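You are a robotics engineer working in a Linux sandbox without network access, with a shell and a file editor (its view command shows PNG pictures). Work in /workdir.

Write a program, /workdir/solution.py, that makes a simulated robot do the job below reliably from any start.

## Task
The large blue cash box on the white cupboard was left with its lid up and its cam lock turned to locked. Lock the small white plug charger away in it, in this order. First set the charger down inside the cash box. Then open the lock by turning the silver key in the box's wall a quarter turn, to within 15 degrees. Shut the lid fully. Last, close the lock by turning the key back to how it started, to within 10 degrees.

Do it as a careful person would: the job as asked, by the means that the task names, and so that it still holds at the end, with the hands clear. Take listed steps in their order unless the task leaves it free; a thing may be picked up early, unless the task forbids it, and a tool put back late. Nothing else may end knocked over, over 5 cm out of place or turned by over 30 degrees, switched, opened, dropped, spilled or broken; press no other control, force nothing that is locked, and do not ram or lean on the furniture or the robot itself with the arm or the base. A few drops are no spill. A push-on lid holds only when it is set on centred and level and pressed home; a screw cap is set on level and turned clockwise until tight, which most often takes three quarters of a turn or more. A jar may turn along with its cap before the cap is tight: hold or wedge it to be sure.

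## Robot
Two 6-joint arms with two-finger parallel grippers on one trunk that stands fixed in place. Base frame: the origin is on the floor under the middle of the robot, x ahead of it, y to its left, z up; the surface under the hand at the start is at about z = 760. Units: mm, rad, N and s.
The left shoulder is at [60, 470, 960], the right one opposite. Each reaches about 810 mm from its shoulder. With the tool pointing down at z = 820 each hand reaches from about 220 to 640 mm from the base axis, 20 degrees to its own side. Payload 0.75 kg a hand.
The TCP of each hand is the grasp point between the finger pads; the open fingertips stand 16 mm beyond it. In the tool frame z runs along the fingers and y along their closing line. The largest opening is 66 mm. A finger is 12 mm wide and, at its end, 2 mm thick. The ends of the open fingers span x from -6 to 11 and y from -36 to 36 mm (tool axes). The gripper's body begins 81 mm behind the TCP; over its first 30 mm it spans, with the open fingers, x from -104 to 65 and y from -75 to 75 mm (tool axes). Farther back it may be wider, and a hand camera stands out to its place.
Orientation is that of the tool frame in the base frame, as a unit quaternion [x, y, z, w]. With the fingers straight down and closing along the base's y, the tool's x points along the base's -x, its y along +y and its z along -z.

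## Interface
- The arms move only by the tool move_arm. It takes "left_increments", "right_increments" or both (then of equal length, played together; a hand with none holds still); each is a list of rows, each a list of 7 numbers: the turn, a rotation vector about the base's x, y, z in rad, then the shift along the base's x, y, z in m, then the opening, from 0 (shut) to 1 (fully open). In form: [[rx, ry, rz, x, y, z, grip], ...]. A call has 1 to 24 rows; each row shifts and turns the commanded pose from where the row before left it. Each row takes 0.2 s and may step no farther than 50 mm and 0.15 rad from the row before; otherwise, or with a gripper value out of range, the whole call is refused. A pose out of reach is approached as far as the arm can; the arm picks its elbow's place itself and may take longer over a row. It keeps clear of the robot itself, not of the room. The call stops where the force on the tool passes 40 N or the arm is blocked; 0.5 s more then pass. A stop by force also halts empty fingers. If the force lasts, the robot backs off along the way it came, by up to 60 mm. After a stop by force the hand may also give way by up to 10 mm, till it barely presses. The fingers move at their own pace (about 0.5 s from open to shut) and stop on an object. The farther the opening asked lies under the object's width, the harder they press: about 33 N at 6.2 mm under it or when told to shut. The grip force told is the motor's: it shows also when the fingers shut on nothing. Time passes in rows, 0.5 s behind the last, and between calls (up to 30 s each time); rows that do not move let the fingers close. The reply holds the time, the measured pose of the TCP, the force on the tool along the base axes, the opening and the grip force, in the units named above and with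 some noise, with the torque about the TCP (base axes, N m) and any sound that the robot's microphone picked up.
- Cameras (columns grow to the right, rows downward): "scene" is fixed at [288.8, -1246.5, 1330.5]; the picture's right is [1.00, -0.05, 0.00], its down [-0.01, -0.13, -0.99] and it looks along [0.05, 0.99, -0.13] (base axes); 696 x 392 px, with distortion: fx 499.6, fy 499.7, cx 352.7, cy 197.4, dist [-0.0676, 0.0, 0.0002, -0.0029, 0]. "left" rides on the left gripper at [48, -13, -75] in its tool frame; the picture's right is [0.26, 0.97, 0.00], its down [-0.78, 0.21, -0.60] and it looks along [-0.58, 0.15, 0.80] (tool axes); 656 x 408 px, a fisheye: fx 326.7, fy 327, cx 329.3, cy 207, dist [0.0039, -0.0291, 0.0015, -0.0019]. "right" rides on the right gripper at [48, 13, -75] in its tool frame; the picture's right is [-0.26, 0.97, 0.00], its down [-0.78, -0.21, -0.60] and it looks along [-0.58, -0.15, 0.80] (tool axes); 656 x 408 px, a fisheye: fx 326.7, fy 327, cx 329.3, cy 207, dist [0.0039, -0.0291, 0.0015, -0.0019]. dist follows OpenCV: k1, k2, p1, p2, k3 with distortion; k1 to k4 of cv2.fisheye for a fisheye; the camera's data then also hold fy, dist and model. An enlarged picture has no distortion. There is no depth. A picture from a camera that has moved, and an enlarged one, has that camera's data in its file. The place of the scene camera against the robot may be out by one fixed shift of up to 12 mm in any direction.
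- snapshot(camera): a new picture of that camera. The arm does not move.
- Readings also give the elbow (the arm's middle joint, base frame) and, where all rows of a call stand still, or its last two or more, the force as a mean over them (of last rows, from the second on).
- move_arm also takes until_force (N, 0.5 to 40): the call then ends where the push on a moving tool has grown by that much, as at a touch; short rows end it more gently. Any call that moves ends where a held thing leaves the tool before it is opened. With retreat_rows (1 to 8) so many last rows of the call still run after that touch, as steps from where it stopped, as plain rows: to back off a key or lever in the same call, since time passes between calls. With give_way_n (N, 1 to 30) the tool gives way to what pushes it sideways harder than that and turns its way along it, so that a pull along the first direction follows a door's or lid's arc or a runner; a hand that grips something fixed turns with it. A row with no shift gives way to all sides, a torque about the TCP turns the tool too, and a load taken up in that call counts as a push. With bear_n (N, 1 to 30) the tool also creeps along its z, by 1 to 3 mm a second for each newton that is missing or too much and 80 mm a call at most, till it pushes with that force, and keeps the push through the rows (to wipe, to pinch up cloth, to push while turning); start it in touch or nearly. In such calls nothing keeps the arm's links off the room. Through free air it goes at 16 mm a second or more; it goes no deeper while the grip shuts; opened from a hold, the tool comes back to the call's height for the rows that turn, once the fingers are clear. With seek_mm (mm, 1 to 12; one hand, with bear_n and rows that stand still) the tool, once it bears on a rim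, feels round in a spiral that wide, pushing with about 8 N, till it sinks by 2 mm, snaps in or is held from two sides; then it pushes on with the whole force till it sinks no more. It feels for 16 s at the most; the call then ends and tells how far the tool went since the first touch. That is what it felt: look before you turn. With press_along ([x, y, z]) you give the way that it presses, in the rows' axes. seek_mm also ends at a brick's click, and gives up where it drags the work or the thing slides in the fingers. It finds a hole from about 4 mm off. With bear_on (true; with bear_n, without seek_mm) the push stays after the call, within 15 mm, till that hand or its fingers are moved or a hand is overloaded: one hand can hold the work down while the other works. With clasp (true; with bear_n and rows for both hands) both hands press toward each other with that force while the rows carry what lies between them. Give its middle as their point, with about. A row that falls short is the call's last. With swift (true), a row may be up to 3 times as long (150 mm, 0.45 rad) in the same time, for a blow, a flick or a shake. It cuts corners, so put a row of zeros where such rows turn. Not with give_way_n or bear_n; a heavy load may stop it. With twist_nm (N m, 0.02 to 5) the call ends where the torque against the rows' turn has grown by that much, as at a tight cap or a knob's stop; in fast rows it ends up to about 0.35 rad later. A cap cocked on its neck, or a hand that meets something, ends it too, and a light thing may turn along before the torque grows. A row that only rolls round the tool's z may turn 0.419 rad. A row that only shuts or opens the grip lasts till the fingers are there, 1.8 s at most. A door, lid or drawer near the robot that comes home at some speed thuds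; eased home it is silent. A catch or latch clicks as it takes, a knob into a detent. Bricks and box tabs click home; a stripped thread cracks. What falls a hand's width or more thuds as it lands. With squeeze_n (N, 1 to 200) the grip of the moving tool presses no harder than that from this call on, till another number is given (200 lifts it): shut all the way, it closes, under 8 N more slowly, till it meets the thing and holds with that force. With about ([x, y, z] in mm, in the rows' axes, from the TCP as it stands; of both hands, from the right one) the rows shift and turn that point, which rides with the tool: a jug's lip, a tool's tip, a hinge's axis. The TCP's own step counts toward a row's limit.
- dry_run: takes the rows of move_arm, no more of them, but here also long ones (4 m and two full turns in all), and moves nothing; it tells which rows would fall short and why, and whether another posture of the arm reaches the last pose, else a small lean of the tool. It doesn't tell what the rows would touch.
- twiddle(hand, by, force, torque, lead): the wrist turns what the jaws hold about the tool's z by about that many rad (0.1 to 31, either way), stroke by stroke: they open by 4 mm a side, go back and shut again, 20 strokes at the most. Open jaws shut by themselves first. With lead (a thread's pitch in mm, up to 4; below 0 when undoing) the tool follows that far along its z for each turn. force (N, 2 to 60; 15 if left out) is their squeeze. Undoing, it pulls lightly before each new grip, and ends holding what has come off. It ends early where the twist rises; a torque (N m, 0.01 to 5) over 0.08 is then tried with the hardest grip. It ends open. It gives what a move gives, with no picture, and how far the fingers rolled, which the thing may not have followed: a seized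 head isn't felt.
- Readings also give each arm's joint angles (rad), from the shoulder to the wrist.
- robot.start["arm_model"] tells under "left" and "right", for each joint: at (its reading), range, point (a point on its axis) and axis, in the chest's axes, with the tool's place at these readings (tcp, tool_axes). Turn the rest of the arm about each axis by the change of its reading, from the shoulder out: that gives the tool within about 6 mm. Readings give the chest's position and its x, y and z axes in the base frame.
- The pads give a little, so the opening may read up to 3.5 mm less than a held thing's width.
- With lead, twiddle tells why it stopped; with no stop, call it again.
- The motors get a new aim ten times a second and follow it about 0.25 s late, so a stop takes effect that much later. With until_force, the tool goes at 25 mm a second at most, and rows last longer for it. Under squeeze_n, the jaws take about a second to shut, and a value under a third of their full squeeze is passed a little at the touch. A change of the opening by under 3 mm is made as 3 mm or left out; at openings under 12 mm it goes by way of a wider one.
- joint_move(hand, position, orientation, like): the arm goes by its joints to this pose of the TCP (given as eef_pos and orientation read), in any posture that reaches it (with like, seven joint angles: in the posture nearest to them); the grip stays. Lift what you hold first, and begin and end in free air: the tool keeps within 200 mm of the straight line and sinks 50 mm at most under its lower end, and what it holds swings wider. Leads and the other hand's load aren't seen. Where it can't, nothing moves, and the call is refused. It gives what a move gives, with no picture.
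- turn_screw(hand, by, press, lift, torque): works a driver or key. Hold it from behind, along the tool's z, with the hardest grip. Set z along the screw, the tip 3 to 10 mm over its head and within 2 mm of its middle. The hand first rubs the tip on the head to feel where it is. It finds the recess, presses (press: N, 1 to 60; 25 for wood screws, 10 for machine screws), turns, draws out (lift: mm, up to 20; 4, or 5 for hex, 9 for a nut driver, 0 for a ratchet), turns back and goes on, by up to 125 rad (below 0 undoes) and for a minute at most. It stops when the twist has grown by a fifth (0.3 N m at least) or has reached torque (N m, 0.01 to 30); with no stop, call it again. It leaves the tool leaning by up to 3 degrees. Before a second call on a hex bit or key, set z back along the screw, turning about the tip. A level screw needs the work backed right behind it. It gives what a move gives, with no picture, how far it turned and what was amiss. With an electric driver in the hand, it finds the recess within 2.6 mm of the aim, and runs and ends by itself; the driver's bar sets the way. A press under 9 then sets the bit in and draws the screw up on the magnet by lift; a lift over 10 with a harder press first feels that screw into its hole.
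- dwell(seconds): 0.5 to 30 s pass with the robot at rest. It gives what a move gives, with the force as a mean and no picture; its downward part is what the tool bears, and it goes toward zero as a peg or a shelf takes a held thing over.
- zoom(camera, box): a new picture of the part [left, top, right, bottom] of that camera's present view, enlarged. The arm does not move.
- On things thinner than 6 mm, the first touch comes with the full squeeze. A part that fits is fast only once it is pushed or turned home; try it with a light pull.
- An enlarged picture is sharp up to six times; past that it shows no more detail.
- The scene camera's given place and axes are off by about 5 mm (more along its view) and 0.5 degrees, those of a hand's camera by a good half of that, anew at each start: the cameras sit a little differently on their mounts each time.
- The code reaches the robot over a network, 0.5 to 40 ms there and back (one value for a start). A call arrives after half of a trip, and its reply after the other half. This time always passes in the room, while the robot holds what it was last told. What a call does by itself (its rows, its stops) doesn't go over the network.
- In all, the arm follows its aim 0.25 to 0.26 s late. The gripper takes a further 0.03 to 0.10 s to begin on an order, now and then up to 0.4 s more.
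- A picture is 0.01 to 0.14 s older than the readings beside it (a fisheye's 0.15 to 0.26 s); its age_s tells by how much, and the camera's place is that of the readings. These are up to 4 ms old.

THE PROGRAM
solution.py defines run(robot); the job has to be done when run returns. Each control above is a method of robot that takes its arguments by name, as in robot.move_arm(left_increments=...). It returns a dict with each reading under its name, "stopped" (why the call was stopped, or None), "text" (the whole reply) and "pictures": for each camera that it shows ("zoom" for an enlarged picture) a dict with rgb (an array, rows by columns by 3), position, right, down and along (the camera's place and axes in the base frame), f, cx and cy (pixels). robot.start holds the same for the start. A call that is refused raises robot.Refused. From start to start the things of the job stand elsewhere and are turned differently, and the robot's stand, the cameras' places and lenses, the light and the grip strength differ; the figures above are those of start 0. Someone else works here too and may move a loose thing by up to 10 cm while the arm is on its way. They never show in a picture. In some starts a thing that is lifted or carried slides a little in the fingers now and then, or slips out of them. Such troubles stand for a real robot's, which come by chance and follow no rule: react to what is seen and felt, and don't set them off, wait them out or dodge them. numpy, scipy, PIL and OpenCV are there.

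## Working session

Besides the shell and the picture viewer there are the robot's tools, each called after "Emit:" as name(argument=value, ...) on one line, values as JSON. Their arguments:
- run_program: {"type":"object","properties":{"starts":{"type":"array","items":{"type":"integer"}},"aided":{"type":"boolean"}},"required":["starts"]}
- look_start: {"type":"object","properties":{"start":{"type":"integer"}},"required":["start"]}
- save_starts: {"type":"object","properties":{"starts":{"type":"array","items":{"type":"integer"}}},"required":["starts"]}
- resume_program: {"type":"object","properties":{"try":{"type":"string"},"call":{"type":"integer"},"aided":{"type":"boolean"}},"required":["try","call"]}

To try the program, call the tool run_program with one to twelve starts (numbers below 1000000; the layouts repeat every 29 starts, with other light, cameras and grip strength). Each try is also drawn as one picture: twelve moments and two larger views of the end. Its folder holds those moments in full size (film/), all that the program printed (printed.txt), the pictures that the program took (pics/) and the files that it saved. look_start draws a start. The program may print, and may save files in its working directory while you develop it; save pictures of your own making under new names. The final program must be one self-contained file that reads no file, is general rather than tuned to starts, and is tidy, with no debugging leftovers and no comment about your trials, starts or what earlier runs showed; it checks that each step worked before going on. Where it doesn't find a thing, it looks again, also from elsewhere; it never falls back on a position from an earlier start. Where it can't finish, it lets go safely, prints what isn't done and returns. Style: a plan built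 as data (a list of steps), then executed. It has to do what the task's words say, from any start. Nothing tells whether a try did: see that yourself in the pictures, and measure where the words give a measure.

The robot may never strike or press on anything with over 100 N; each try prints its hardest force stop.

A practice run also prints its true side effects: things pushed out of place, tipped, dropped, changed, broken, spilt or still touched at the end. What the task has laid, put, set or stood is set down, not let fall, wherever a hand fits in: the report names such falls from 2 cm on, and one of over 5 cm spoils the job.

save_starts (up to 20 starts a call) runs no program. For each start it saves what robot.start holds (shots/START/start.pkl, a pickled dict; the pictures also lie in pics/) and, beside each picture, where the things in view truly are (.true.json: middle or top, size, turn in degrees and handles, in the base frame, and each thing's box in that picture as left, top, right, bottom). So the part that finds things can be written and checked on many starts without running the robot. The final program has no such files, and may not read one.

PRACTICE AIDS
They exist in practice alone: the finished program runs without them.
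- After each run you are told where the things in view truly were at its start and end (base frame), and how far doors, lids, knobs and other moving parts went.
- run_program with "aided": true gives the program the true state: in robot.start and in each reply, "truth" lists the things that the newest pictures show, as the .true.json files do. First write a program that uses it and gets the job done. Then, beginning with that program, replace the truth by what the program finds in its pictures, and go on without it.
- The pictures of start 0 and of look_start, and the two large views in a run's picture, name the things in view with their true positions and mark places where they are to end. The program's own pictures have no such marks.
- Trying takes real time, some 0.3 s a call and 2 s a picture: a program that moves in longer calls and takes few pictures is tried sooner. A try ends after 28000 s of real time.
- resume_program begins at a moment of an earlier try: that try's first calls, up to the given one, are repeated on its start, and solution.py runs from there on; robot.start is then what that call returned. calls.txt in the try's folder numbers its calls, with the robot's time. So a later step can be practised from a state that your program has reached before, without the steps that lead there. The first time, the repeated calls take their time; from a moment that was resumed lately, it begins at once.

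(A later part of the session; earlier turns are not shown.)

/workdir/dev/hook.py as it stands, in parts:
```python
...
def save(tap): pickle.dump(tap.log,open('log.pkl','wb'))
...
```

Emit:
run_program(starts=[100,101,102,103,104,105,106,107,108,109,110,111])

```text
start 100: the program ran to its end; ended at 229 s after 107 calls; force stops 0; side effects: none; picture: runs/038_start100/film.png
truly, at the start (base frame, mm): plug charger middle [553.0, -134.0, 907.0], turned -179.0 degrees; cash box top [545.0, 207.0, 898.0], turned -169.0 degrees; cash box key middle [526.0, 312.0, 948.0], turned to 0.0 degrees (shut 0.0, open 90.0); cash box lid middle [560.0, 131.0, 1060.0], turned to 85.0 degrees (shut 0.0, open 105.0); cash box middle [544.0, 216.0, 930.0], turned -169.0 degrees
truly, at the end (base frame, mm): cash box top [546.0, 208.0, 898.0], turned -171.0 degrees; cash box key middle [529.0, 314.0, 948.0], turned to 0.0 degrees (shut 0.0, open 90.0); cash box lid middle [545.0, 218.0, 969.0], turned to -0.0 degrees (shut 0.0, open 105.0); cash box middle [545.0, 217.0, 930.0], turned -171.0 degrees
truly, parts that move: cash box key turns from 0 (shut) to 90 (open) degrees: 0 at the start, 0 to 90 on the way, 0 at the end; cash box lid turns from 0 (shut) to 105 (open) degrees: 85 at the start, -0 to 105 on the way, -0 at the end; ink pad lid turns from 0 (shut) to 115 (open) degrees: 110 at the start, 110 to 110 on the way, 110 at the end; packing cupboard door turns from 0 (shut) to 108 (open) degrees: 0 at the start, 0 to 0 on the way, 0 at the end
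The charger is locked away.

start 101: the program ran to its end; ended at 194 s after 84 calls; force stops 0; side effects: none; picture: runs/038_start101/film.png
truly, at the start (base frame, mm): plug charger middle [482.0, 54.0, 907.0], turned -83.0 degrees; cash box key middle [427.0, 216.0, 948.0], turned to 0.0 degrees (shut 0.0, open 90.0); cash box lid middle [598.0, 285.0, 1060.0], turned to 85.0 degrees (shut 0.0, open 105.0); cash box middle [518.0, 252.0, 930.0], turned -68.0 degrees
truly, at the end (base frame, mm): cash box key middle [428.0, 216.0, 948.0], turned to 0.0 degrees (shut 0.0, open 90.0); cash box lid middle [518.0, 252.0, 969.0], turned to -0.0 degrees (shut 0.0, open 105.0); cash box middle [519.0, 252.0, 930.0], turned -68.0 degrees
truly, parts that move: cash box key turns from 0 (shut) to 90 (open) degrees: 0 at the start, 0 to 90 on the way, 0 at the end; cash box lid turns from 0 (shut) to 105 (open) degrees: 85 at the start, -0 to 105 on the way, -0 at the end; packing cupboard door turns from 0 (shut) to 108 (open) degrees: 0 at the start, 0 to 0 on the way, 0 at the end
The charger is locked away.

start 102: the program ran to its end; ended at 213 s after 95 calls; force stops 0; side effects: none; picture: runs/038_start102/film.png
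truly, at the start (base frame, mm): plug charger middle [506.0, -42.0, 907.0], turned 135.0 degrees; cash box key middle [446.0, 221.0, 948.0], turned to -0.0 degrees (shut 0.0, open 90.0); cash box lid middle [628.0, 245.0, 1060.0], turned to 85.0 degrees (shut 0.0, open 105.0); cash box middle [543.0, 234.0, 930.0], turned -82.0 degrees
truly, at the end (base frame, mm): cash box key middle [451.0, 223.0, 948.0], turned to 0.0 degrees (shut 0.0, open 90.0); cash box lid middle [547.0, 233.0, 969.0], turned to -0.0 degrees (shut 0.0, open 105.0); cash box middle [548.0, 233.0, 930.0], turned -84.0 degrees
truly, parts that move: cash box key turns from 0 (shut) to 90 (open) degrees: -0 at the start, -0 to 90 on the way, 0 at the end; cash box lid turns from 0 (shut) to 105 (open) degrees: 85 at the start, -0 to 105 on the way, -0 at the end; ink pad lid turns from 0 (shut) to 115 (open) degrees: 110 at the start, 110 to 110 on the way, 110 at the end; postal scale tare button slides from 0 (shut) to 2 (open) mm: -0 at the start, -0 to -0 on the way, -0 at the end; packing cupboard door turns from 0 (shut) to 108 (open) degrees: 0 at the start, 0 to 0 on the way, 0 at the end
The charger is locked away.

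start 103: the program ran to its end; ended at 241 s after 107 calls; force stops 0; side effects: none; picture: runs/038_start103/film.png
truly, at the start (base frame, mm): plug charger middle [492.0, -81.0, 907.0], turned -150.0 degrees; cash box key middle [444.0, 224.0, 948.0], turned to -0.0 degrees (shut 0.0, open 90.0); cash box lid middle [628.0, 216.0, 1060.0], turned to 85.0 degrees (shut 0.0, open 105.0); cash box middle [542.0, 220.0, 930.0], turned -92.0 degrees
truly, at the end (base frame, mm): cash box key middle [443.0, 223.0, 948.0], turned to 0.0 degrees (shut 0.0, open 90.0); cash box lid middle [540.0, 219.0, 969.0], turned to -0.0 degrees (shut 0.0, open 105.0); cash box middle [540.0, 219.0, 930.0], turned -93.0 degrees
truly, parts that move: cash box key turns from 0 (shut) to 90 (open) degrees: -0 at the start, -0 to 90 on the way, 0 at the end; cash box lid turns from 0 (shut) to 105 (open) degrees: 85 at the start, -0 to 105 on the way, -0 at the end; ink pad lid turns from 0 (shut) to 115 (open) degrees: 110 at the start, 110 to 110 on the way, 110 at the end; postal scale tare button slides from 0 (shut) to 2 (open) mm: -0 at the start, -0 to -0 on the way, -0 at the end; packing cupboard door turns from 0 (shut) to 108 (open) degrees: 0 at the start, 0 to 0 on the way, 0 at the end
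The charger is locked away.

start 104: the program ran to its end; ended at 246 s after 108 calls; force stops 0; side effects: none; picture: runs/038_start104/film.png
truly, at the start (base frame, mm): plug charger middle [488.0, -132.0, 907.0], turned 96.0 degrees; cash box key middle [461.0, 180.0, 948.0], turned to 0.0 degrees (shut 0.0, open 90.0); cash box lid middle [645.0, 180.0, 1060.0], turned to 85.0 degrees (shut 0.0, open 105.0)
truly, at the end (base frame, mm): cash box key middle [463.0, 185.0, 948.0], turned to 0.0 degrees (shut 0.0, open 90.0); cash box lid middle [560.0, 182.0, 969.0], turned to -0.0 degrees (shut 0.0, open 105.0)
truly, parts that move: cash box key turns from 0 (shut) to 90 (open) degrees: 0 at the start, 0 to 90 on the way, 0 at the end; cash box lid turns from 0 (shut) to 105 (open) degrees: 85 at the start, -0 to 105 on the way, -0 at the end; ink pad lid turns from 0 (shut) to 115 (open) degrees: 110 at the start, 110 to 110 on the way, 110 at the end; packing cupboard door turns from 0 (shut) to 108 (open) degrees: 0 at the start, 0 to 0 on the way, 0 at the end
The charger is locked away.

start 105: the program ran to its end; ended at 197 s after 86 calls; force stops 0; side effects: none; picture: runs/038_start105/film.png
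truly, at the start (base frame, mm): plug charger middle [539.0, 8.0, 907.0], turned -73.0 degrees; cash box top [555.0, 237.0, 898.0], turned -56.0 degrees; cash box key middle [465.0, 178.0, 948.0], turned to 0.0 degrees (shut 0.0, open 90.0); cash box lid middle [619.0, 280.0, 1060.0], turned to 85.0 degrees (shut 0.0, open 105.0); cash box middle [547.0, 232.0, 930.0], turned -56.0 degrees
truly, at the end (base frame, mm): cash box key middle [466.0, 180.0, 948.0], turned to 0.0 degrees (shut 0.0, open 90.0); cash box lid middle [547.0, 232.0, 969.0], turned to -0.0 degrees (shut 0.0, open 105.0); cash box middle [548.0, 232.0, 930.0], turned -57.0 degrees
truly, parts that move: cash box key turns from 0 (shut) to 90 (open) degrees: 0 at the start, 0 to 90 on the way, 0 at the end; cash box lid turns from 0 (shut) to 105 (open) degrees: 85 at the start, -0 to 105 on the way, -0 at the end; packing cupboard door turns from 0 (shut) to 108 (open) degrees: 0 at the start, 0 to 0 on the way, 0 at the end
The charger is locked away.

start 106: the program ran to its end; ended at 271 s after 121 calls; force stops 0; side effects: none; picture: runs/038_start106/film.png
truly, at the start (base frame, mm): plug charger middle [518.0, -124.0, 907.0], turned -36.0 degrees; cash box key middle [412.0, 248.0, 948.0], turned to -0.0 degrees (shut 0.0, open 90.0); cash box lid middle [594.0, 219.0, 1060.0], turned to 85.0 degrees (shut 0.0, open 105.0); cash box middle [509.0, 232.0, 930.0], turned -99.0 degrees
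truly, at the end (base frame, mm): cash box key middle [414.0, 250.0, 948.0], turned to 0.0 degrees (shut 0.0, open 90.0); cash box lid middle [510.0, 233.0, 969.0], turned to -0.0 degrees (shut 0.0, open 105.0); cash box middle [511.0, 233.0, 930.0], turned -100.0 degrees
truly, parts that move: cash box key turns from 0 (shut) to 90 (open) degrees: -0 at the start, -0 to 90 on the way, 0 at the end; cash box lid turns from 0 (shut) to 105 (open) degrees: 85 at the start, -0 to 105 on the way, -0 at the end; ink pad lid turns from 0 (shut) to 115 (open) degrees: 110 at the start, 110 to 110 on the way, 110 at the end; packing cupboard door turns from 0 (shut) to 108 (open) degrees: 0 at the start, 0 to 0 on the way, 0 at the end
set the charger down in the box: the charger is not where it was seen
The charger is locked away.

start 107: the program ran to its end; ended at 193 s after 90 calls; force stops 0; side effects: none; picture: runs/038_start107/film.png
truly, at the start (base frame, mm): plug charger middle [516.0, -37.0, 907.0], turned 122.0 degrees; cash box top [590.0, 210.0, 898.0], turned -96.0 degrees; cash box key middle [483.0, 222.0, 948.0], turned to -0.0 degrees (shut 0.0, open 90.0); cash box lid middle [667.0, 202.0, 1060.0], turned to 85.0 degrees (shut 0.0, open 105.0)
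truly, at the end (base frame, mm): cash box key middle [487.0, 221.0, 948.0], turned to 0.0 degrees (shut 0.0, open 90.0); cash box lid middle [583.0, 209.0, 969.0], turned to -0.0 degrees (shut 0.0, open 105.0)
truly, parts that move: cash box key turns from 0 (shut) to 90 (open) degrees: -0 at the start, -0 to 90 on the way, 0 at the end; cash box lid turns from 0 (shut) to 105 (open) degrees: 85 at the start, -0 to 105 on the way, -0 at the end; packing cupboard door turns from 0 (shut) to 108 (open) degrees: 0 at the start, 0 to 0 on the way, 0 at the end
The charger is locked away.

start 108: the program ran to its end; ended at 198 s after 88 calls; force stops 0; side effects: none; picture: runs/038_start108/film.png
truly, at the start (base frame, mm): plug charger middle [492.0, -69.0, 907.0], turned -20.0 degrees; cash box top [555.0, 222.0, 898.0], turned -80.0 degrees; cash box key middle [449.0, 204.0, 948.0], turned to 0.0 degrees (shut 0.0, open 90.0); cash box lid middle [631.0, 235.0, 1060.0], turned to 85.0 degrees (shut 0.0, open 105.0); cash box middle [546.0, 221.0, 930.0], turned -80.0 degrees
truly, at the end (base frame, mm): cash box key middle [448.0, 210.0, 948.0], turned to 0.0 degrees (shut 0.0, open 90.0); cash box lid middle [544.0, 223.0, 969.0], turned to -0.0 degrees (shut 0.0, open 105.0); cash box middle [545.0, 223.0, 930.0], turned -82.0 degrees
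truly, parts that move: cash box key turns from 0 (shut) to 90 (open) degrees: 0 at the start, 0 to 90 on the way, 0 at the end; cash box lid turns from 0 (shut) to 105 (open) degrees: 85 at the start, -0 to 105 on the way, -0 at the end; ink pad lid turns from 0 (shut) to 115 (open) degrees: 110 at the start, 110 to 110 on the way, 110 at the end; packing cupboard door turns from 0 (shut) to 108 (open) degrees: 0 at the start, 0 to 0 on the way, 0 at the end
The charger is locked away.

start 109: the program ran to its end; ended at 216 s after 95 calls; force stops 0; side effects: none; picture: runs/038_start109/film.png
truly, at the start (base frame, mm): plug charger middle [495.0, 14.0, 907.0], turned 34.0 degrees; cash box key middle [383.0, 305.0, 948.0], turned to 0.0 degrees (shut 0.0, open 90.0); cash box lid middle [559.0, 251.0, 1060.0], turned to 85.0 degrees (shut 0.0, open 105.0); cash box middle [477.0, 276.0, 930.0], turned -107.0 degrees
truly, at the end (base frame, mm): cash box key middle [386.0, 318.0, 948.0], turned to 0.0 degrees (shut 0.0, open 90.0); cash box lid middle [477.0, 286.0, 969.0], turned to -0.0 degrees (shut 0.0, open 105.0); cash box middle [478.0, 285.0, 930.0], turned -109.0 degrees
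truly, parts that move: cash box key turns from 0 (shut) to 90 (open) degrees: 0 at the start, 0 to 90 on the way, 0 at the end; cash box lid turns from 0 (shut) to 105 (open) degrees: 85 at the start, -0 to 105 on the way, -0 at the end; packing cupboard door turns from 0 (shut) to 108 (open) degrees: 0 at the start, 0 to 0 on the way, 0 at the end
The charger is locked away.

start 110: the program ran to its end; ended at 243 s after 109 calls; force stops 0; side effects: none; picture: runs/038_start110/film.png
truly, at the start (base frame, mm): plug charger middle [526.0, -168.0, 907.0], turned -156.0 degrees; cash box key middle [452.0, 252.0, 948.0], turned to 0.0 degrees (shut 0.0, open 90.0); cash box lid middle [604.0, 148.0, 1060.0], turned to 85.0 degrees (shut 0.0, open 105.0); cash box middle [533.0, 197.0, 930.0], turned -124.0 degrees
truly, at the end (base frame, mm): cash box key middle [458.0, 246.0, 948.0], turned to 0.0 degrees (shut 0.0, open 90.0); cash box lid middle [537.0, 189.0, 969.0], turned to -0.0 degrees (shut 0.0, open 105.0); cash box middle [538.0, 189.0, 930.0], turned -125.0 degrees
truly, parts that move: cash box key turns from 0 (shut) to 90 (open) degrees: 0 at the start, 0 to 90 on the way, 0 at the end; cash box lid turns from 0 (shut) to 105 (open) degrees: 85 at the start, -0 to 105 on the way, -0 at the end; ink pad lid turns from 0 (shut) to 115 (open) degrees: 110 at the start, 110 to 110 on the way, 110 at the end; postal scale tare button slides from 0 (shut) to 2 (open) mm: -0 at the start, -0 to -0 on the way, -0 at the end; packing cupboard door turns from 0 (shut) to 108 (open) degrees: 0 at the start, 0 to 0 on the way, 0 at the end
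The charger is locked away.

start 111: the program ran to its end; ended at 185 s after 87 calls; force stops 0; side effects: none; picture: runs/038_start111/film.png
truly, at the start (base frame, mm): plug charger middle [434.0, -13.0, 907.0], turned -104.0 degrees; cash box key middle [411.0, 180.0, 948.0], turned to 0.0 degrees (shut 0.0, open 90.0); cash box lid middle [595.0, 180.0, 1060.0], turned to 85.0 degrees (shut 0.0, open 105.0); cash box middle [509.0, 180.0, 930.0], turned -90.0 degrees
truly, at the end (base frame, mm): cash box key middle [414.0, 186.0, 948.0], turned to 0.0 degrees (shut 0.0, open 90.0); cash box lid middle [511.0, 182.0, 969.0], turned to -0.0 degrees (shut 0.0, open 105.0); cash box middle [512.0, 182.0, 930.0], turned -92.0 degrees
truly, parts that move: cash box key turns from 0 (shut) to 90 (open) degrees: 0 at the start, 0 to 90 on the way, 0 at the end; cash box lid turns from 0 (shut) to 105 (open) degrees: 85 at the start, -0 to 105 on the way, -0 at the end; packing cupboard door turns from 0 (shut) to 108 (open) degrees: 0 at the start, 0 to 0 on the way, 0 at the end
The charger is locked away.
```

```bash
cd /workdir && ls runs/038_start100 runs/038_start100/film | head -40; cat > dev/inside.py <<'E'
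"""For each try: the hand picture that looks most squarely down into the open box, late in the stowing."""
import sys,glob,json,re,numpy as np
from PIL import Image,ImageDraw
tiles=[]
for d in sorted(glob.glob(f'/workdir/runs/{sys.argv[1]}_start*')):
    c=[]
    for f in sorted(glob.glob(d+'/pics/*_left.json')+glob.glob(d+'/pics/*_right.json')):
        j=json.load(open(f)); im=np.asarray(Image.open(f[:-4]+'png').convert('RGB')).astype(int); mid=im[40:200,230:430]
        blue=(mid[...,2]>mid[...,0]*1.25+6).mean()
        if j['along'][2]<-0.45 and blue>0.45 and j['position'][2]>1060: c.append(f)
    if not c: print('none',d); continue
    # last of the first unbroken late group: before the camera goes low for the key
    allf=sorted(glob.glob(d+'/pics/*_left.json')+glob.glob(d+'/pics/*_right.json'))
    low=[f for f in allf if json.load(open(f))['position'][2]<1075 and (lambda m:(m[...,2]>m[...,0]*1.25+6).mean())(np.asarray(Image.open(f[:-4]+'png').convert('RGB')).astype(int)[40:200,230:430])>0.3 and f>c[0]]
    k=[f for f in c if len(low)<6 or f<low[-8 if len(low)>=8 else 0]] or c
    f=k[-1]; im=Image.open(f[:-4]+'png').convert('RGB').crop((130,0,530,300)).resize((320,240)); ImageDraw.Draw(im).text((4,4),d.split('/')[-1]+' '+f[-14:-5],fill=(255,255,0)); tiles.append(im)
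S=Image.new('RGB',(1280,240*((len(tiles)+3)//4)))
for i,t in enumerate(tiles): S.paste(t,(i%4*320,i//4*240))
S.save('/workdir/dev/p.png')
E
python3 dev/inside.py 038
```

```text
runs/038_start100:
calls.txt
film
film.png
pics
printed.txt
solution.py

runs/038_start100/film:
00_0s.png
01_18s.png
02_31s.png
03_54s.png
04_69s.png
05_96s.png
06_108s.png
07_132s.png
08_148s.png
09_177s.png
10_200s.png
11_229s.png
```

View /workdir/dev/p.png

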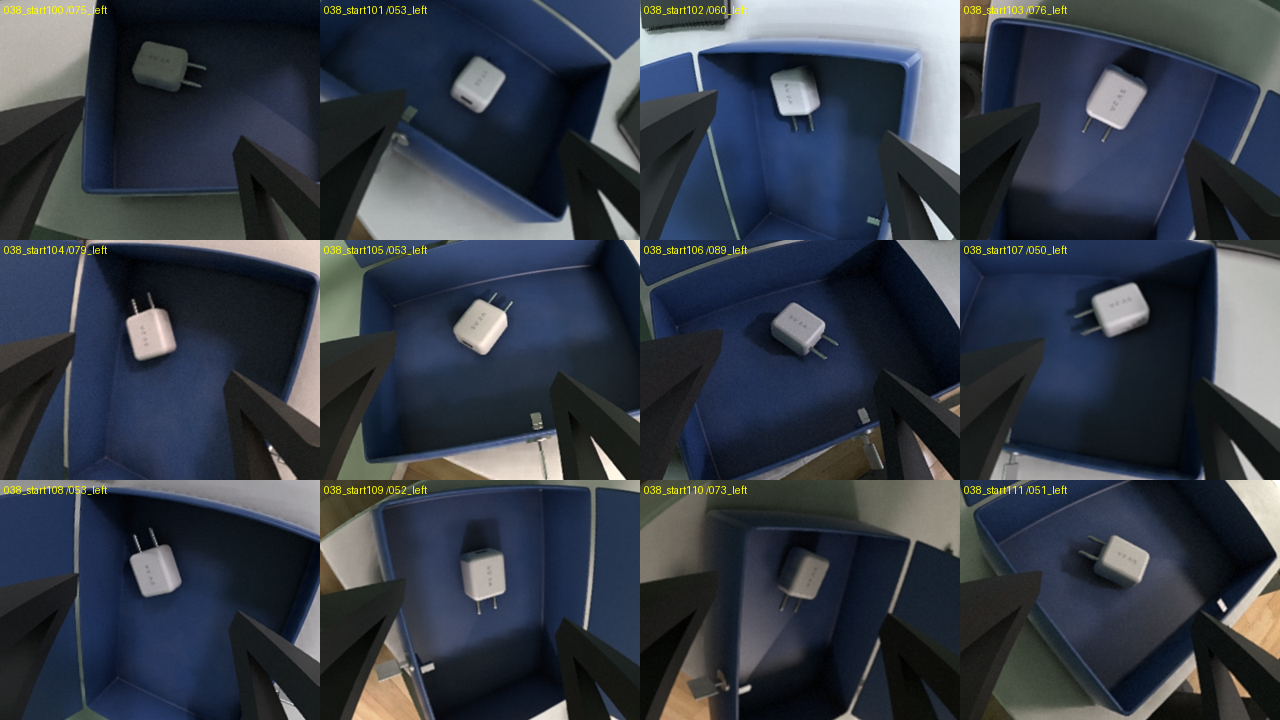

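Emit:
run_program(starts=[112,113,114,115,116,117,118,119,120])

```text
start 112: the program ran to its end; ended at 268 s after 115 calls; force stops 0; side effects: none; picture: runs/039_start112/film.png
truly, at the start (base frame, mm): plug charger middle [418.0, -146.0, 907.0], turned 138.0 degrees; cash box key middle [457.0, 143.0, 948.0], turned to 0.0 degrees (shut 0.0, open 90.0); cash box lid middle [537.0, 308.0, 1060.0], turned to 85.0 degrees (shut 0.0, open 105.0); cash box middle [499.0, 231.0, 930.0], turned -26.0 degrees
truly, at the end (base frame, mm): cash box key middle [459.0, 142.0, 948.0], turned to 0.0 degrees (shut 0.0, open 90.0); cash box lid middle [498.0, 231.0, 969.0], turned to -0.0 degrees (shut 0.0, open 105.0); cash box middle [498.0, 231.0, 930.0], turned -23.0 degrees
truly, parts that move: cash box key turns from 0 (shut) to 90 (open) degrees: 0 at the start, 0 to 90 on the way, 0 at the end; cash box lid turns from 0 (shut) to 105 (open) degrees: 85 at the start, -0 to 105 on the way, -0 at the end; ink pad lid turns from 0 (shut) to 115 (open) degrees: 110 at the start, 110 to 110 on the way, 110 at the end; postal scale tare button slides from 0 (shut) to 2 (open) mm: -0 at the start, -0 to -0 on the way, -0 at the end; packing cupboard door turns from 0 (shut) to 108 (open) degrees: 0 at the start, 0 to 0 on the way, 0 at the end
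The charger is locked away.

start 113: the program ran to its end; ended at 195 s after 91 calls; force stops 0; side effects: none; picture: runs/039_start113/film.png
truly, at the start (base frame, mm): plug charger middle [409.0, -102.0, 907.0], turned 118.0 degrees; cash box top [518.0, 180.0, 898.0], turned -90.0 degrees; cash box key middle [411.0, 180.0, 948.0], turned to 0.0 degrees (shut 0.0, open 90.0); cash box lid middle [595.0, 180.0, 1060.0], turned to 85.0 degrees (shut 0.0, open 105.0); cash box middle [509.0, 180.0, 930.0], turned -90.0 degrees
truly, at the end (base frame, mm): cash box key middle [411.0, 183.0, 948.0], turned to 0.0 degrees (shut 0.0, open 90.0); cash box lid middle [508.0, 181.0, 969.0], turned to -0.0 degrees (shut 0.0, open 105.0); cash box middle [509.0, 181.0, 930.0], turned -91.0 degrees
truly, parts that move: cash box key turns from 0 (shut) to 90 (open) degrees: 0 at the start, 0 to 90 on the way, 0 at the end; cash box lid turns from 0 (shut) to 105 (open) degrees: 85 at the start, -0 to 105 on the way, -0 at the end; packing cupboard door turns from 0 (shut) to 108 (open) degrees: 0 at the start, 0 to 0 on the way, 0 at the end
The charger is locked away.

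start 114: the program ran to its end; ended at 285 s after 124 calls; force stops 0; side effects: none; picture: runs/039_start114/film.png
truly, at the start (base frame, mm): plug charger middle [551.0, -56.0, 907.0], turned 138.0 degrees; cash box key middle [439.0, 194.0, 948.0], turned to -0.0 degrees (shut 0.0, open 90.0); cash box lid middle [623.0, 183.0, 1060.0], turned to 85.0 degrees (shut 0.0, open 105.0); cash box middle [537.0, 188.0, 930.0], turned -94.0 degrees
truly, at the end (base frame, mm): cash box key middle [440.0, 194.0, 948.0], turned to 0.0 degrees (shut 0.0, open 90.0); cash box lid middle [537.0, 187.0, 969.0], turned to -0.0 degrees (shut 0.0, open 105.0)
truly, parts that move: cash box key turns from 0 (shut) to 90 (open) degrees: -0 at the start, -0 to 90 on the way, 0 at the end; cash box lid turns from 0 (shut) to 105 (open) degrees: 85 at the start, -0 to 105 on the way, -0 at the end; ink pad lid turns from 0 (shut) to 115 (open) degrees: 110 at the start, 110 to 110 on the way, 110 at the end; packing cupboard door turns from 0 (shut) to 108 (open) degrees: 0 at the start, 0 to 0 on the way, 0 at the end
set the charger down in the box: the charger is not where it was seen
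set the charger down in the box: the left arm was stopped (stopped in row 10 (left hand): the held thing left the tool; the commanded pose is now the measured one)
The charger is locked away.

start 115: the program ran to its end; ended at 245 s after 107 calls; force stops 0; side effects: none; picture: runs/039_start115/film.png
truly, at the start (base frame, mm): plug charger middle [557.0, -99.0, 907.0], turned -131.0 degrees; cash box key middle [544.0, 149.0, 948.0], turned to -0.0 degrees (shut 0.0, open 90.0); cash box lid middle [652.0, 298.0, 1060.0], turned to 85.0 degrees (shut 0.0, open 105.0)
truly, at the end (base frame, mm): cash box key middle [546.0, 149.0, 948.0], turned to 0.0 degrees (shut 0.0, open 90.0); cash box lid middle [605.0, 225.0, 969.0], turned to -0.0 degrees (shut 0.0, open 105.0)
truly, parts that move: cash box key turns from 0 (shut) to 90 (open) degrees: -0 at the start, -0 to 90 on the way, 0 at the end; cash box lid turns from 0 (shut) to 105 (open) degrees: 85 at the start, -0 to 105 on the way, -0 at the end; ink pad lid turns from 0 (shut) to 115 (open) degrees: 110 at the start, 110 to 110 on the way, 110 at the end; packing cupboard door turns from 0 (shut) to 108 (open) degrees: 0 at the start, 0 to 0 on the way, 0 at the end
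The charger is locked away.

start 116: the program ran to its end; ended at 186 s after 87 calls; force stops 0; side effects: none; picture: runs/039_start116/film.png
truly, at the start (base frame, mm): plug charger middle [504.0, 48.0, 907.0], turned -38.0 degrees; cash box top [518.0, 228.0, 898.0], turned -88.0 degrees; cash box key middle [411.0, 225.0, 948.0], turned to 0.0 degrees (shut 0.0, open 90.0); cash box lid middle [595.0, 231.0, 1060.0], turned to 85.0 degrees (shut 0.0, open 105.0); cash box middle [509.0, 228.0, 930.0], turned -88.0 degrees
truly, at the end (base frame, mm): cash box key middle [412.0, 227.0, 948.0], turned to 0.0 degrees (shut 0.0, open 90.0); cash box lid middle [509.0, 229.0, 969.0], turned to -0.0 degrees (shut 0.0, open 105.0); cash box middle [509.0, 229.0, 930.0], turned -89.0 degrees
truly, parts that move: cash box key turns from 0 (shut) to 90 (open) degrees: 0 at the start, 0 to 90 on the way, 0 at the end; cash box lid turns from 0 (shut) to 105 (open) degrees: 85 at the start, -0 to 105 on the way, -0 at the end; packing cupboard door turns from 0 (shut) to 108 (open) degrees: 0 at the start, 0 to 0 on the way, 0 at the end
The charger is locked away.

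start 117: the program ran to its end; ended at 192 s after 86 calls; force stops 0; side effects: none; picture: runs/039_start117/film.png
truly, at the start (base frame, mm): plug charger middle [479.0, 23.0, 907.0], turned -74.0 degrees; cash box top [558.0, 230.0, 898.0], turned -75.0 degrees; cash box key middle [454.0, 202.0, 948.0], turned to -0.0 degrees (shut 0.0, open 90.0); cash box lid middle [632.0, 250.0, 1060.0], turned to 85.0 degrees (shut 0.0, open 105.0); cash box middle [549.0, 228.0, 930.0], turned -75.0 degrees
truly, at the end (base frame, mm): cash box key middle [453.0, 208.0, 948.0], turned to 0.0 degrees (shut 0.0, open 90.0); cash box lid middle [548.0, 230.0, 969.0], turned to -0.0 degrees (shut 0.0, open 105.0); cash box middle [548.0, 230.0, 930.0], turned -77.0 degrees
truly, parts that move: cash box key turns from 0 (shut) to 90 (open) degrees: -0 at the start, -0 to 90 on the way, 0 at the end; cash box lid turns from 0 (shut) to 105 (open) degrees: 85 at the start, -0 to 105 on the way, -0 at the end; packing cupboard door turns from 0 (shut) to 108 (open) degrees: 0 at the start, 0 to 0 on the way, 0 at the end
The charger is locked away.

start 118: the program ran to its end; ended at 255 s after 112 calls; force stops 0; side effects: none; picture: runs/039_start118/film.png
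truly, at the start (base frame, mm): plug charger middle [446.0, -79.0, 907.0], turned -64.0 degrees; cash box top [525.0, 267.0, 898.0], turned -15.0 degrees; cash box key middle [498.0, 163.0, 948.0], turned to -0.0 degrees (shut 0.0, open 90.0); cash box lid middle [544.0, 341.0, 1060.0], turned to 85.0 degrees (shut 0.0, open 105.0); cash box middle [523.0, 258.0, 930.0], turned -15.0 degrees
truly, at the end (base frame, mm): cash box key middle [493.0, 166.0, 948.0], turned to 0.0 degrees (shut 0.0, open 90.0); cash box lid middle [521.0, 259.0, 969.0], turned to -0.0 degrees (shut 0.0, open 105.0); cash box middle [521.0, 259.0, 930.0], turned -17.0 degrees
truly, parts that move: cash box key turns from 0 (shut) to 90 (open) degrees: -0 at the start, -0 to 90 on the way, 0 at the end; cash box lid turns from 0 (shut) to 105 (open) degrees: 85 at the start, -0 to 105 on the way, -0 at the end; ink pad lid turns from 0 (shut) to 115 (open) degrees: 110 at the start, 110 to 110 on the way, 110 at the end; packing cupboard door turns from 0 (shut) to 108 (open) degrees: 0 at the start, 0 to 0 on the way, 0 at the end
set the charger down in the box: the left arm was stopped (stopped in row 14 (left hand): the held thing left the tool; the commanded pose is now the measured one)
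The charger is locked away.

start 119: the program ran to its end; ended at 206 s after 89 calls; force stops 0; side effects: none; picture: runs/039_start119/film.png
truly, at the start (base frame, mm): plug charger middle [508.0, -140.0, 907.0], turned -64.0 degrees; cash box top [562.0, 149.0, 898.0], turned -89.0 degrees; cash box key middle [455.0, 147.0, 948.0], turned to 0.0 degrees (shut 0.0, open 90.0); cash box lid middle [639.0, 151.0, 1060.0], turned to 85.0 degrees (shut 0.0, open 105.0)
truly, at the end (base frame, mm): cash box key middle [456.0, 152.0, 948.0], turned to 0.0 degrees (shut 0.0, open 90.0); cash box lid middle [553.0, 150.0, 969.0], turned to -0.0 degrees (shut 0.0, open 105.0)
truly, parts that move: cash box key turns from 0 (shut) to 90 (open) degrees: 0 at the start, 0 to 90 on the way, 0 at the end; cash box lid turns from 0 (shut) to 105 (open) degrees: 85 at the start, -0 to 105 on the way, -0 at the end; ink pad lid turns from 0 (shut) to 115 (open) degrees: 110 at the start, 110 to 110 on the way, 110 at the end; packing cupboard door turns from 0 (shut) to 108 (open) degrees: 0 at the start, 0 to 0 on the way, 0 at the end
The charger is locked away.

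start 120: the program ran to its end; ended at 199 s after 87 calls; force stops 0; side effects: none; picture: runs/039_start120/film.png
truly, at the start (base frame, mm): plug charger middle [460.0, -6.0, 907.0], turned 158.0 degrees; cash box key middle [461.0, 180.0, 948.0], turned to 0.0 degrees (shut 0.0, open 90.0); cash box lid middle [645.0, 180.0, 1060.0], turned to 85.0 degrees (shut 0.0, open 105.0)
truly, at the end (base frame, mm): cash box key middle [464.0, 179.0, 948.0], turned to 0.0 degrees (shut 0.0, open 90.0); cash box lid middle [561.0, 178.0, 969.0], turned to -0.0 degrees (shut 0.0, open 105.0)
truly, parts that move: cash box key turns from 0 (shut) to 90 (open) degrees: 0 at the start, 0 to 90 on the way, 0 at the end; cash box lid turns from 0 (shut) to 105 (open) degrees: 85 at the start, -0 to 105 on the way, -0 at the end; packing cupboard door turns from 0 (shut) to 108 (open) degrees: 0 at the start, 0 to 0 on the way, 0 at the end
The charger is locked away.
```

Emit:
run_program(starts=[121,122,123,124,125,126,127,128])

```text
start 121: the program ran to its end; ended at 209 s after 92 calls; force stops 0; side effects: none; picture: runs/040_start121/film.png
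truly, at the start (base frame, mm): plug charger middle [432.0, -105.0, 907.0], turned 169.0 degrees; cash box key middle [387.0, 189.0, 948.0], turned to 0.0 degrees (shut 0.0, open 90.0); cash box lid middle [569.0, 158.0, 1060.0], turned to 85.0 degrees (shut 0.0, open 105.0); cash box middle [484.0, 172.0, 930.0], turned -100.0 degrees
truly, at the end (base frame, mm): cash box key middle [389.0, 187.0, 948.0], turned to 0.0 degrees (shut 0.0, open 90.0); cash box lid middle [485.0, 171.0, 969.0], turned to -0.0 degrees (shut 0.0, open 105.0); cash box middle [485.0, 171.0, 930.0], turned -100.0 degrees
truly, parts that move: cash box key turns from 0 (shut) to 90 (open) degrees: 0 at the start, 0 to 90 on the way, 0 at the end; cash box lid turns from 0 (shut) to 105 (open) degrees: 85 at the start, -0 to 105 on the way, -0 at the end; packing cupboard door turns from 0 (shut) to 108 (open) degrees: 0 at the start, 0 to 0 on the way, 0 at the end; ink pad lid turns from 0 (shut) to 115 (open) degrees: 110 at the start, 110 to 110 on the way, 110 at the end
The charger is locked away.

start 122: the program ran to its end; ended at 204 s after 97 calls; force stops 0; side effects: none; picture: runs/040_start122/film.png
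truly, at the start (base frame, mm): plug charger middle [461.0, 33.0, 907.0], turned -61.0 degrees; cash box key middle [463.0, 173.0, 948.0], turned to 0.0 degrees (shut 0.0, open 90.0); cash box lid middle [523.0, 347.0, 1060.0], turned to 85.0 degrees (shut 0.0, open 105.0); cash box middle [495.0, 266.0, 930.0], turned -19.0 degrees
truly, at the end (base frame, mm): cash box key middle [467.0, 170.0, 948.0], turned to 0.0 degrees (shut 0.0, open 90.0); cash box lid middle [496.0, 263.0, 969.0], turned to -0.0 degrees (shut 0.0, open 105.0); cash box middle [497.0, 263.0, 930.0], turned -18.0 degrees
truly, parts that move: cash box key turns from 0 (shut) to 90 (open) degrees: 0 at the start, 0 to 90 on the way, 0 at the end; cash box lid turns from 0 (shut) to 105 (open) degrees: 85 at the start, -0 to 105 on the way, -0 at the end; packing cupboard door turns from 0 (shut) to 108 (open) degrees: 0 at the start, 0 to 0 on the way, 0 at the end
The charger is locked away.

start 123: the program ran to its end; ended at 209 s after 96 calls; force stops 0; side effects: none; picture: runs/040_start123/film.png
truly, at the start (base frame, mm): plug charger middle [505.0, -40.0, 907.0], turned -114.0 degrees; cash box key middle [498.0, 188.0, 948.0], turned to 0.0 degrees (shut 0.0, open 90.0); cash box lid middle [591.0, 348.0, 1060.0], turned to 85.0 degrees (shut 0.0, open 105.0); cash box middle [547.0, 273.0, 930.0], turned -30.0 degrees
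truly, at the end (base frame, mm): cash box key middle [503.0, 185.0, 948.0], turned to 0.0 degrees (shut 0.0, open 90.0); cash box lid middle [550.0, 270.0, 969.0], turned to -0.0 degrees (shut 0.0, open 105.0); cash box middle [550.0, 270.0, 930.0], turned -29.0 degrees
truly, parts that move: cash box key turns from 0 (shut) to 90 (open) degrees: 0 at the start, 0 to 90 on the way, 0 at the end; cash box lid turns from 0 (shut) to 105 (open) degrees: 85 at the start, -0 to 105 on the way, -0 at the end; packing cupboard door turns from 0 (shut) to 108 (open) degrees: 0 at the start, 0 to 0 on the way, 0 at the end; ink pad lid turns from 0 (shut) to 115 (open) degrees: 110 at the start, 110 to 110 on the way, 110 at the end
set the charger down in the box: the charger is not where it was seen
The charger is locked away.

start 124: the program ran to its end; ended at 290 s after 127 calls; force stops 0; side effects: none; picture: runs/040_start124/film.png
truly, at the start (base frame, mm): plug charger middle [555.0, -168.0, 907.0], turned -62.0 degrees; cash box key middle [596.0, 140.0, 948.0], turned to -0.0 degrees (shut 0.0, open 90.0); cash box lid middle [652.0, 315.0, 1060.0], turned to 85.0 degrees (shut 0.0, open 105.0)
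truly, at the end (base frame, mm): cash box key middle [594.0, 123.0, 948.0], turned to 0.0 degrees (shut 0.0, open 90.0); cash box lid middle [624.0, 215.0, 969.0], turned to -0.0 degrees (shut 0.0, open 105.0)
truly, parts that move: cash box key turns from 0 (shut) to 90 (open) degrees: -0 at the start, -0 to 90 on the way, 0 at the end; cash box lid turns from 0 (shut) to 105 (open) degrees: 85 at the start, -0 to 105 on the way, -0 at the end; ink pad lid turns from 0 (shut) to 115 (open) degrees: 110 at the start, 110 to 110 on the way, 110 at the end; postal scale tare button slides from 0 (shut) to 2 (open) mm: -0 at the start, -0 to -0 on the way, -0 at the end; packing cupboard door turns from 0 (shut) to 108 (open) degrees: 0 at the start, 0 to 0 on the way, 0 at the end
The charger is locked away.

start 125: the program ran to its end; ended at 242 s after 105 calls; force stops 0; side effects: none; picture: runs/040_start125/film.png
truly, at the start (base frame, mm): plug charger middle [511.0, -166.0, 907.0], turned 12.0 degrees; cash box top [613.0, 197.0, 898.0], turned -157.0 degrees; cash box key middle [571.0, 295.0, 948.0], turned to 0.0 degrees (shut 0.0, open 90.0); cash box lid middle [644.0, 126.0, 1060.0], turned to 85.0 degrees (shut 0.0, open 105.0)
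truly, at the end (base frame, mm): cash box key middle [572.0, 295.0, 948.0], turned to 0.0 degrees (shut 0.0, open 90.0); cash box lid middle [610.0, 205.0, 969.0], turned to -0.0 degrees (shut 0.0, open 105.0)
truly, parts that move: cash box key turns from 0 (shut) to 90 (open) degrees: 0 at the start, 0 to 90 on the way, 0 at the end; cash box lid turns from 0 (shut) to 105 (open) degrees: 85 at the start, -0 to 105 on the way, -0 at the end; ink pad lid turns from 0 (shut) to 115 (open) degrees: 110 at the start, 110 to 110 on the way, 110 at the end; packing cupboard door turns from 0 (shut) to 108 (open) degrees: 0 at the start, 0 to 0 on the way, 0 at the end
The charger is locked away.

start 126: the program ran to its end; ended at 354 s after 144 calls; force stops 0; side effects: none; picture: runs/040_start126/film.png
truly, at the start (base frame, mm): plug charger middle [496.0, -147.0, 907.0], turned -82.0 degrees; cash box key middle [490.0, 299.0, 948.0], turned to 0.0 degrees (shut 0.0, open 90.0); cash box lid middle [533.0, 120.0, 1060.0], turned to 85.0 degrees (shut 0.0, open 105.0); cash box middle [513.0, 204.0, 930.0], turned -167.0 degrees
truly, at the end (base frame, mm): cash box key middle [494.0, 302.0, 948.0], turned to 0.0 degrees (shut 0.0, open 90.0); cash box lid middle [510.0, 206.0, 969.0], turned to -0.0 degrees (shut 0.0, open 105.0); cash box middle [510.0, 206.0, 930.0], turned -171.0 degrees
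truly, parts that move: cash box key turns from 0 (shut) to 90 (open) degrees: 0 at the start, 0 to 90 on the way, 0 at the end; cash box lid turns from 0 (shut) to 105 (open) degrees: 85 at the start, -0 to 105 on the way, -0 at the end; ink pad lid turns from 0 (shut) to 115 (open) degrees: 110 at the start, 110 to 110 on the way, 110 at the end; postal scale tare button slides from 0 (shut) to 2 (open) mm: -0 at the start, -0 to -0 on the way, -0 at the end; packing cupboard door turns from 0 (shut) to 108 (open) degrees: 0 at the start, 0 to 0 on the way, 0 at the end
set the charger down in the box: the charger is not where it was seen
set the charger down in the box: no clear way was found for the left arm
The charger is locked away.

start 127: the program ran to its end; ended at 280 s after 119 calls; force stops 0; side effects: none; picture: runs/040_start127/film.png
truly, at the start (base frame, mm): plug charger middle [513.0, -110.0, 907.0], turned 67.0 degrees; cash box key middle [426.0, 182.0, 948.0], turned to -0.0 degrees (shut 0.0, open 90.0); cash box lid middle [610.0, 178.0, 1060.0], turned to 85.0 degrees (shut 0.0, open 105.0); cash box middle [524.0, 180.0, 930.0], turned -91.0 degrees
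truly, at the end (base frame, mm): cash box key middle [427.0, 183.0, 948.0], turned to 0.0 degrees (shut 0.0, open 90.0); cash box lid middle [523.0, 180.0, 969.0], turned to -0.0 degrees (shut 0.0, open 105.0); cash box middle [524.0, 180.0, 930.0], turned -92.0 degrees
truly, parts that move: cash box key turns from 0 (shut) to 90 (open) degrees: -0 at the start, -0 to 90 on the way, 0 at the end; cash box lid turns from 0 (shut) to 105 (open) degrees: 85 at the start, -0 to 105 on the way, -0 at the end; ink pad lid turns from 0 (shut) to 115 (open) degrees: 110 at the start, 110 to 110 on the way, 110 at the end; postal scale tare button slides from 0 (shut) to 2 (open) mm: -0 at the start, -0 to -0 on the way, -0 at the end; packing cupboard door turns from 0 (shut) to 108 (open) degrees: 0 at the start, 0 to 0 on the way, 0 at the end
set the charger down in the box: the charger is not where it was seen
The charger is locked away.

start 128: the program ran to its end; ended at 198 s after 89 calls; force stops 0; side effects: none; picture: runs/040_start128/film.png
truly, at the start (base frame, mm): plug charger middle [480.0, -72.0, 907.0], turned -42.0 degrees; cash box key middle [471.0, 300.0, 948.0], turned to 0.0 degrees (shut 0.0, open 90.0); cash box lid middle [637.0, 220.0, 1060.0], turned to 85.0 degrees (shut 0.0, open 105.0); cash box middle [559.0, 258.0, 930.0], turned -116.0 degrees
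truly, at the end (base frame, mm): cash box key middle [478.0, 305.0, 948.0], turned to 0.0 degrees (shut 0.0, open 90.0); cash box lid middle [563.0, 258.0, 969.0], turned to -0.0 degrees (shut 0.0, open 105.0); cash box middle [563.0, 257.0, 930.0], turned -119.0 degrees
truly, parts that move: cash box key turns from 0 (shut) to 90 (open) degrees: 0 at the start, 0 to 90 on the way, 0 at the end; cash box lid turns from 0 (shut) to 105 (open) degrees: 85 at the start, -0 to 105 on the way, -0 at the end; packing cupboard door turns from 0 (shut) to 108 (open) degrees: 0 at the start, 0 to 0 on the way, 0 at the end; ink pad lid turns from 0 (shut) to 115 (open) degrees: 110 at the start, 110 to 110 on the way, 110 at the end
The charger is locked away.
```

```bash
cd /workdir && python3 dev/inside.py "0[34][90]" 2>&1; ls -d runs/0[34][90]_* | wc -l; sed -i "s#f'/workdir/runs/{sys.argv\[1\]}_start\*')#f'/workdir/runs/{sys.argv[1]}_start1[0-9][0-9]')#" dev/inside.py; python3 dev/inside.py "0[34][90]"; ls runs/039_start118/pics | grep -c png; sed -n 25,50p runs/039_start118/calls.txt | tr '\n' ';'
```

```text
25
38
25 74.2 s snapshot;26 76.6 s move_arm;27 78.0 s move_arm;28 80.5 s move_arm;29 84.6 s move_arm;30 86.0 s move_arm;31 89.3 s move_arm;32 89.4 s snapshot;33 92.9 s move_arm;34 92.9 s snapshot;35 96.1 s move_arm;36 96.2 s snapshot;37 105.3 s move_arm;38 110.8 s move_arm;39 111.6 s move_arm;40 111.6 s snapshot;41 114.1 s move_arm;42 114.2 s snapshot;43 116.7 s move_arm;44 118.0 s move_arm;45 120.8 s move_arm;46 124.1 s move_arm;47 124.1 s snapshot;48 126.8 s move_arm;49 128.9 s move_arm;50 130.7 s move_arm;
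```

View /workdir/dev/p.png

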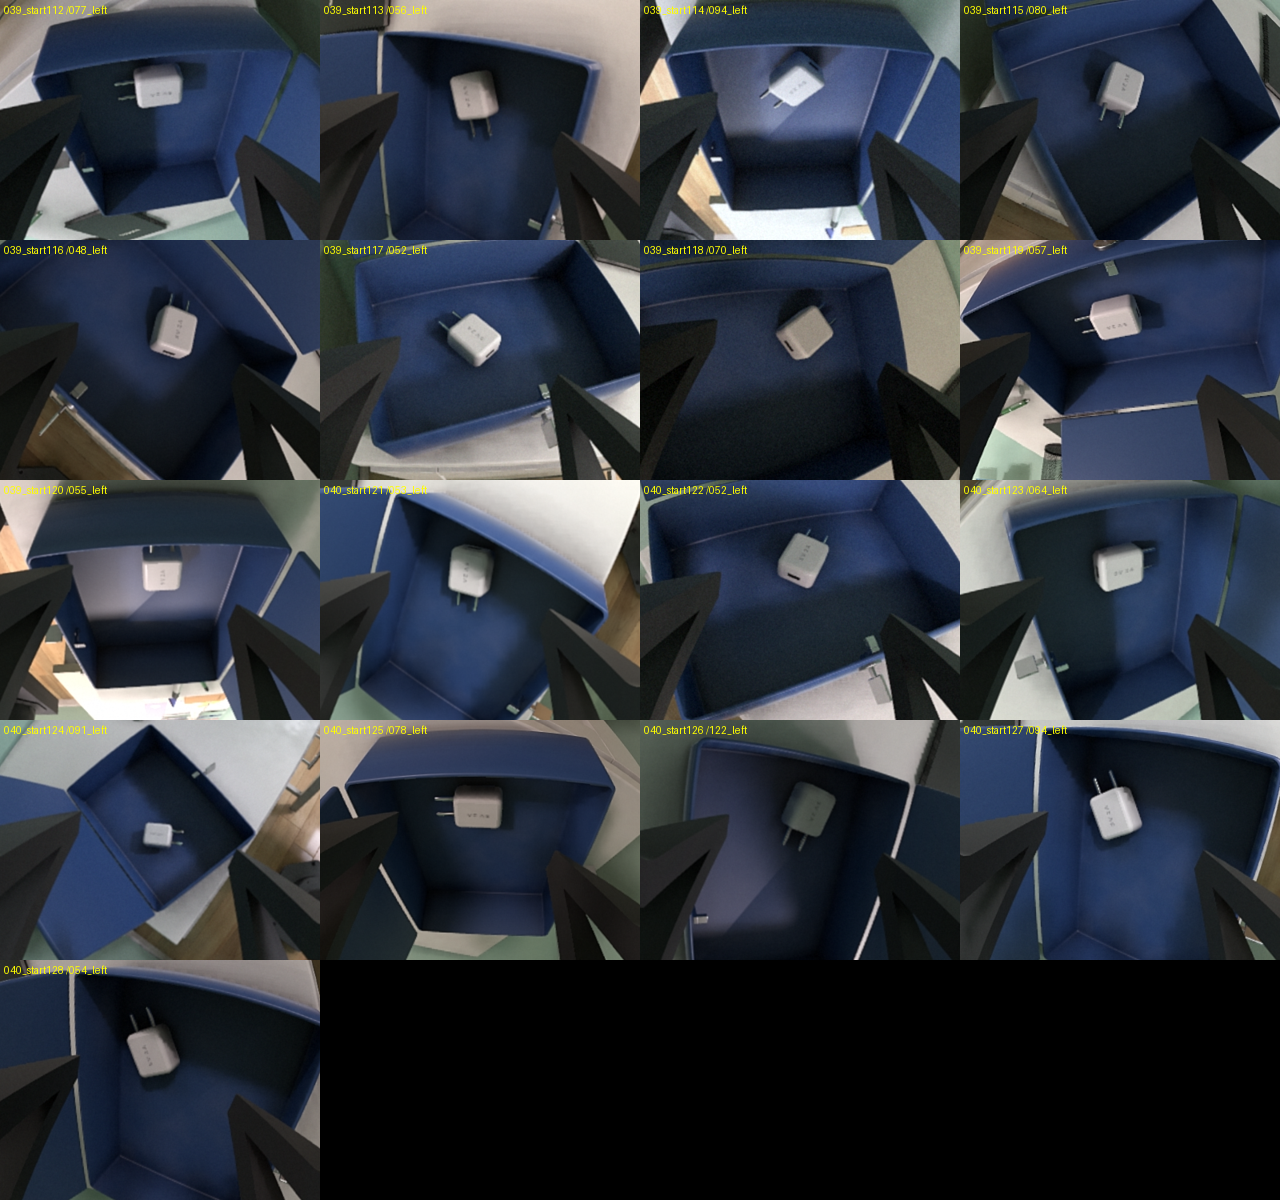

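```bash
cd /workdir && python3 - <<'E'
import glob,json
from PIL import Image,ImageDraw
fs=sorted(f for f in glob.glob('runs/039_start118/pics/*.png') if 26<=int(f.split('/')[-1][:3])<=56)
S=Image.new('RGB',(1312,204*((len(fs)+3)//4)))
for i,f in enumerate(fs):
    im=Image.open(f).convert('RGB').resize((328,204)); j=json.load(open(f[:-3]+'json')); ImageDraw.Draw(im).text((3,3),f.split('/')[-1]+str([round(x) for x in j['position']]),fill=(255,255,0)); S.paste(im,(i%4*328,i//4*204))
S.save('dev/p.png')
E
```

```text
(no output)
```

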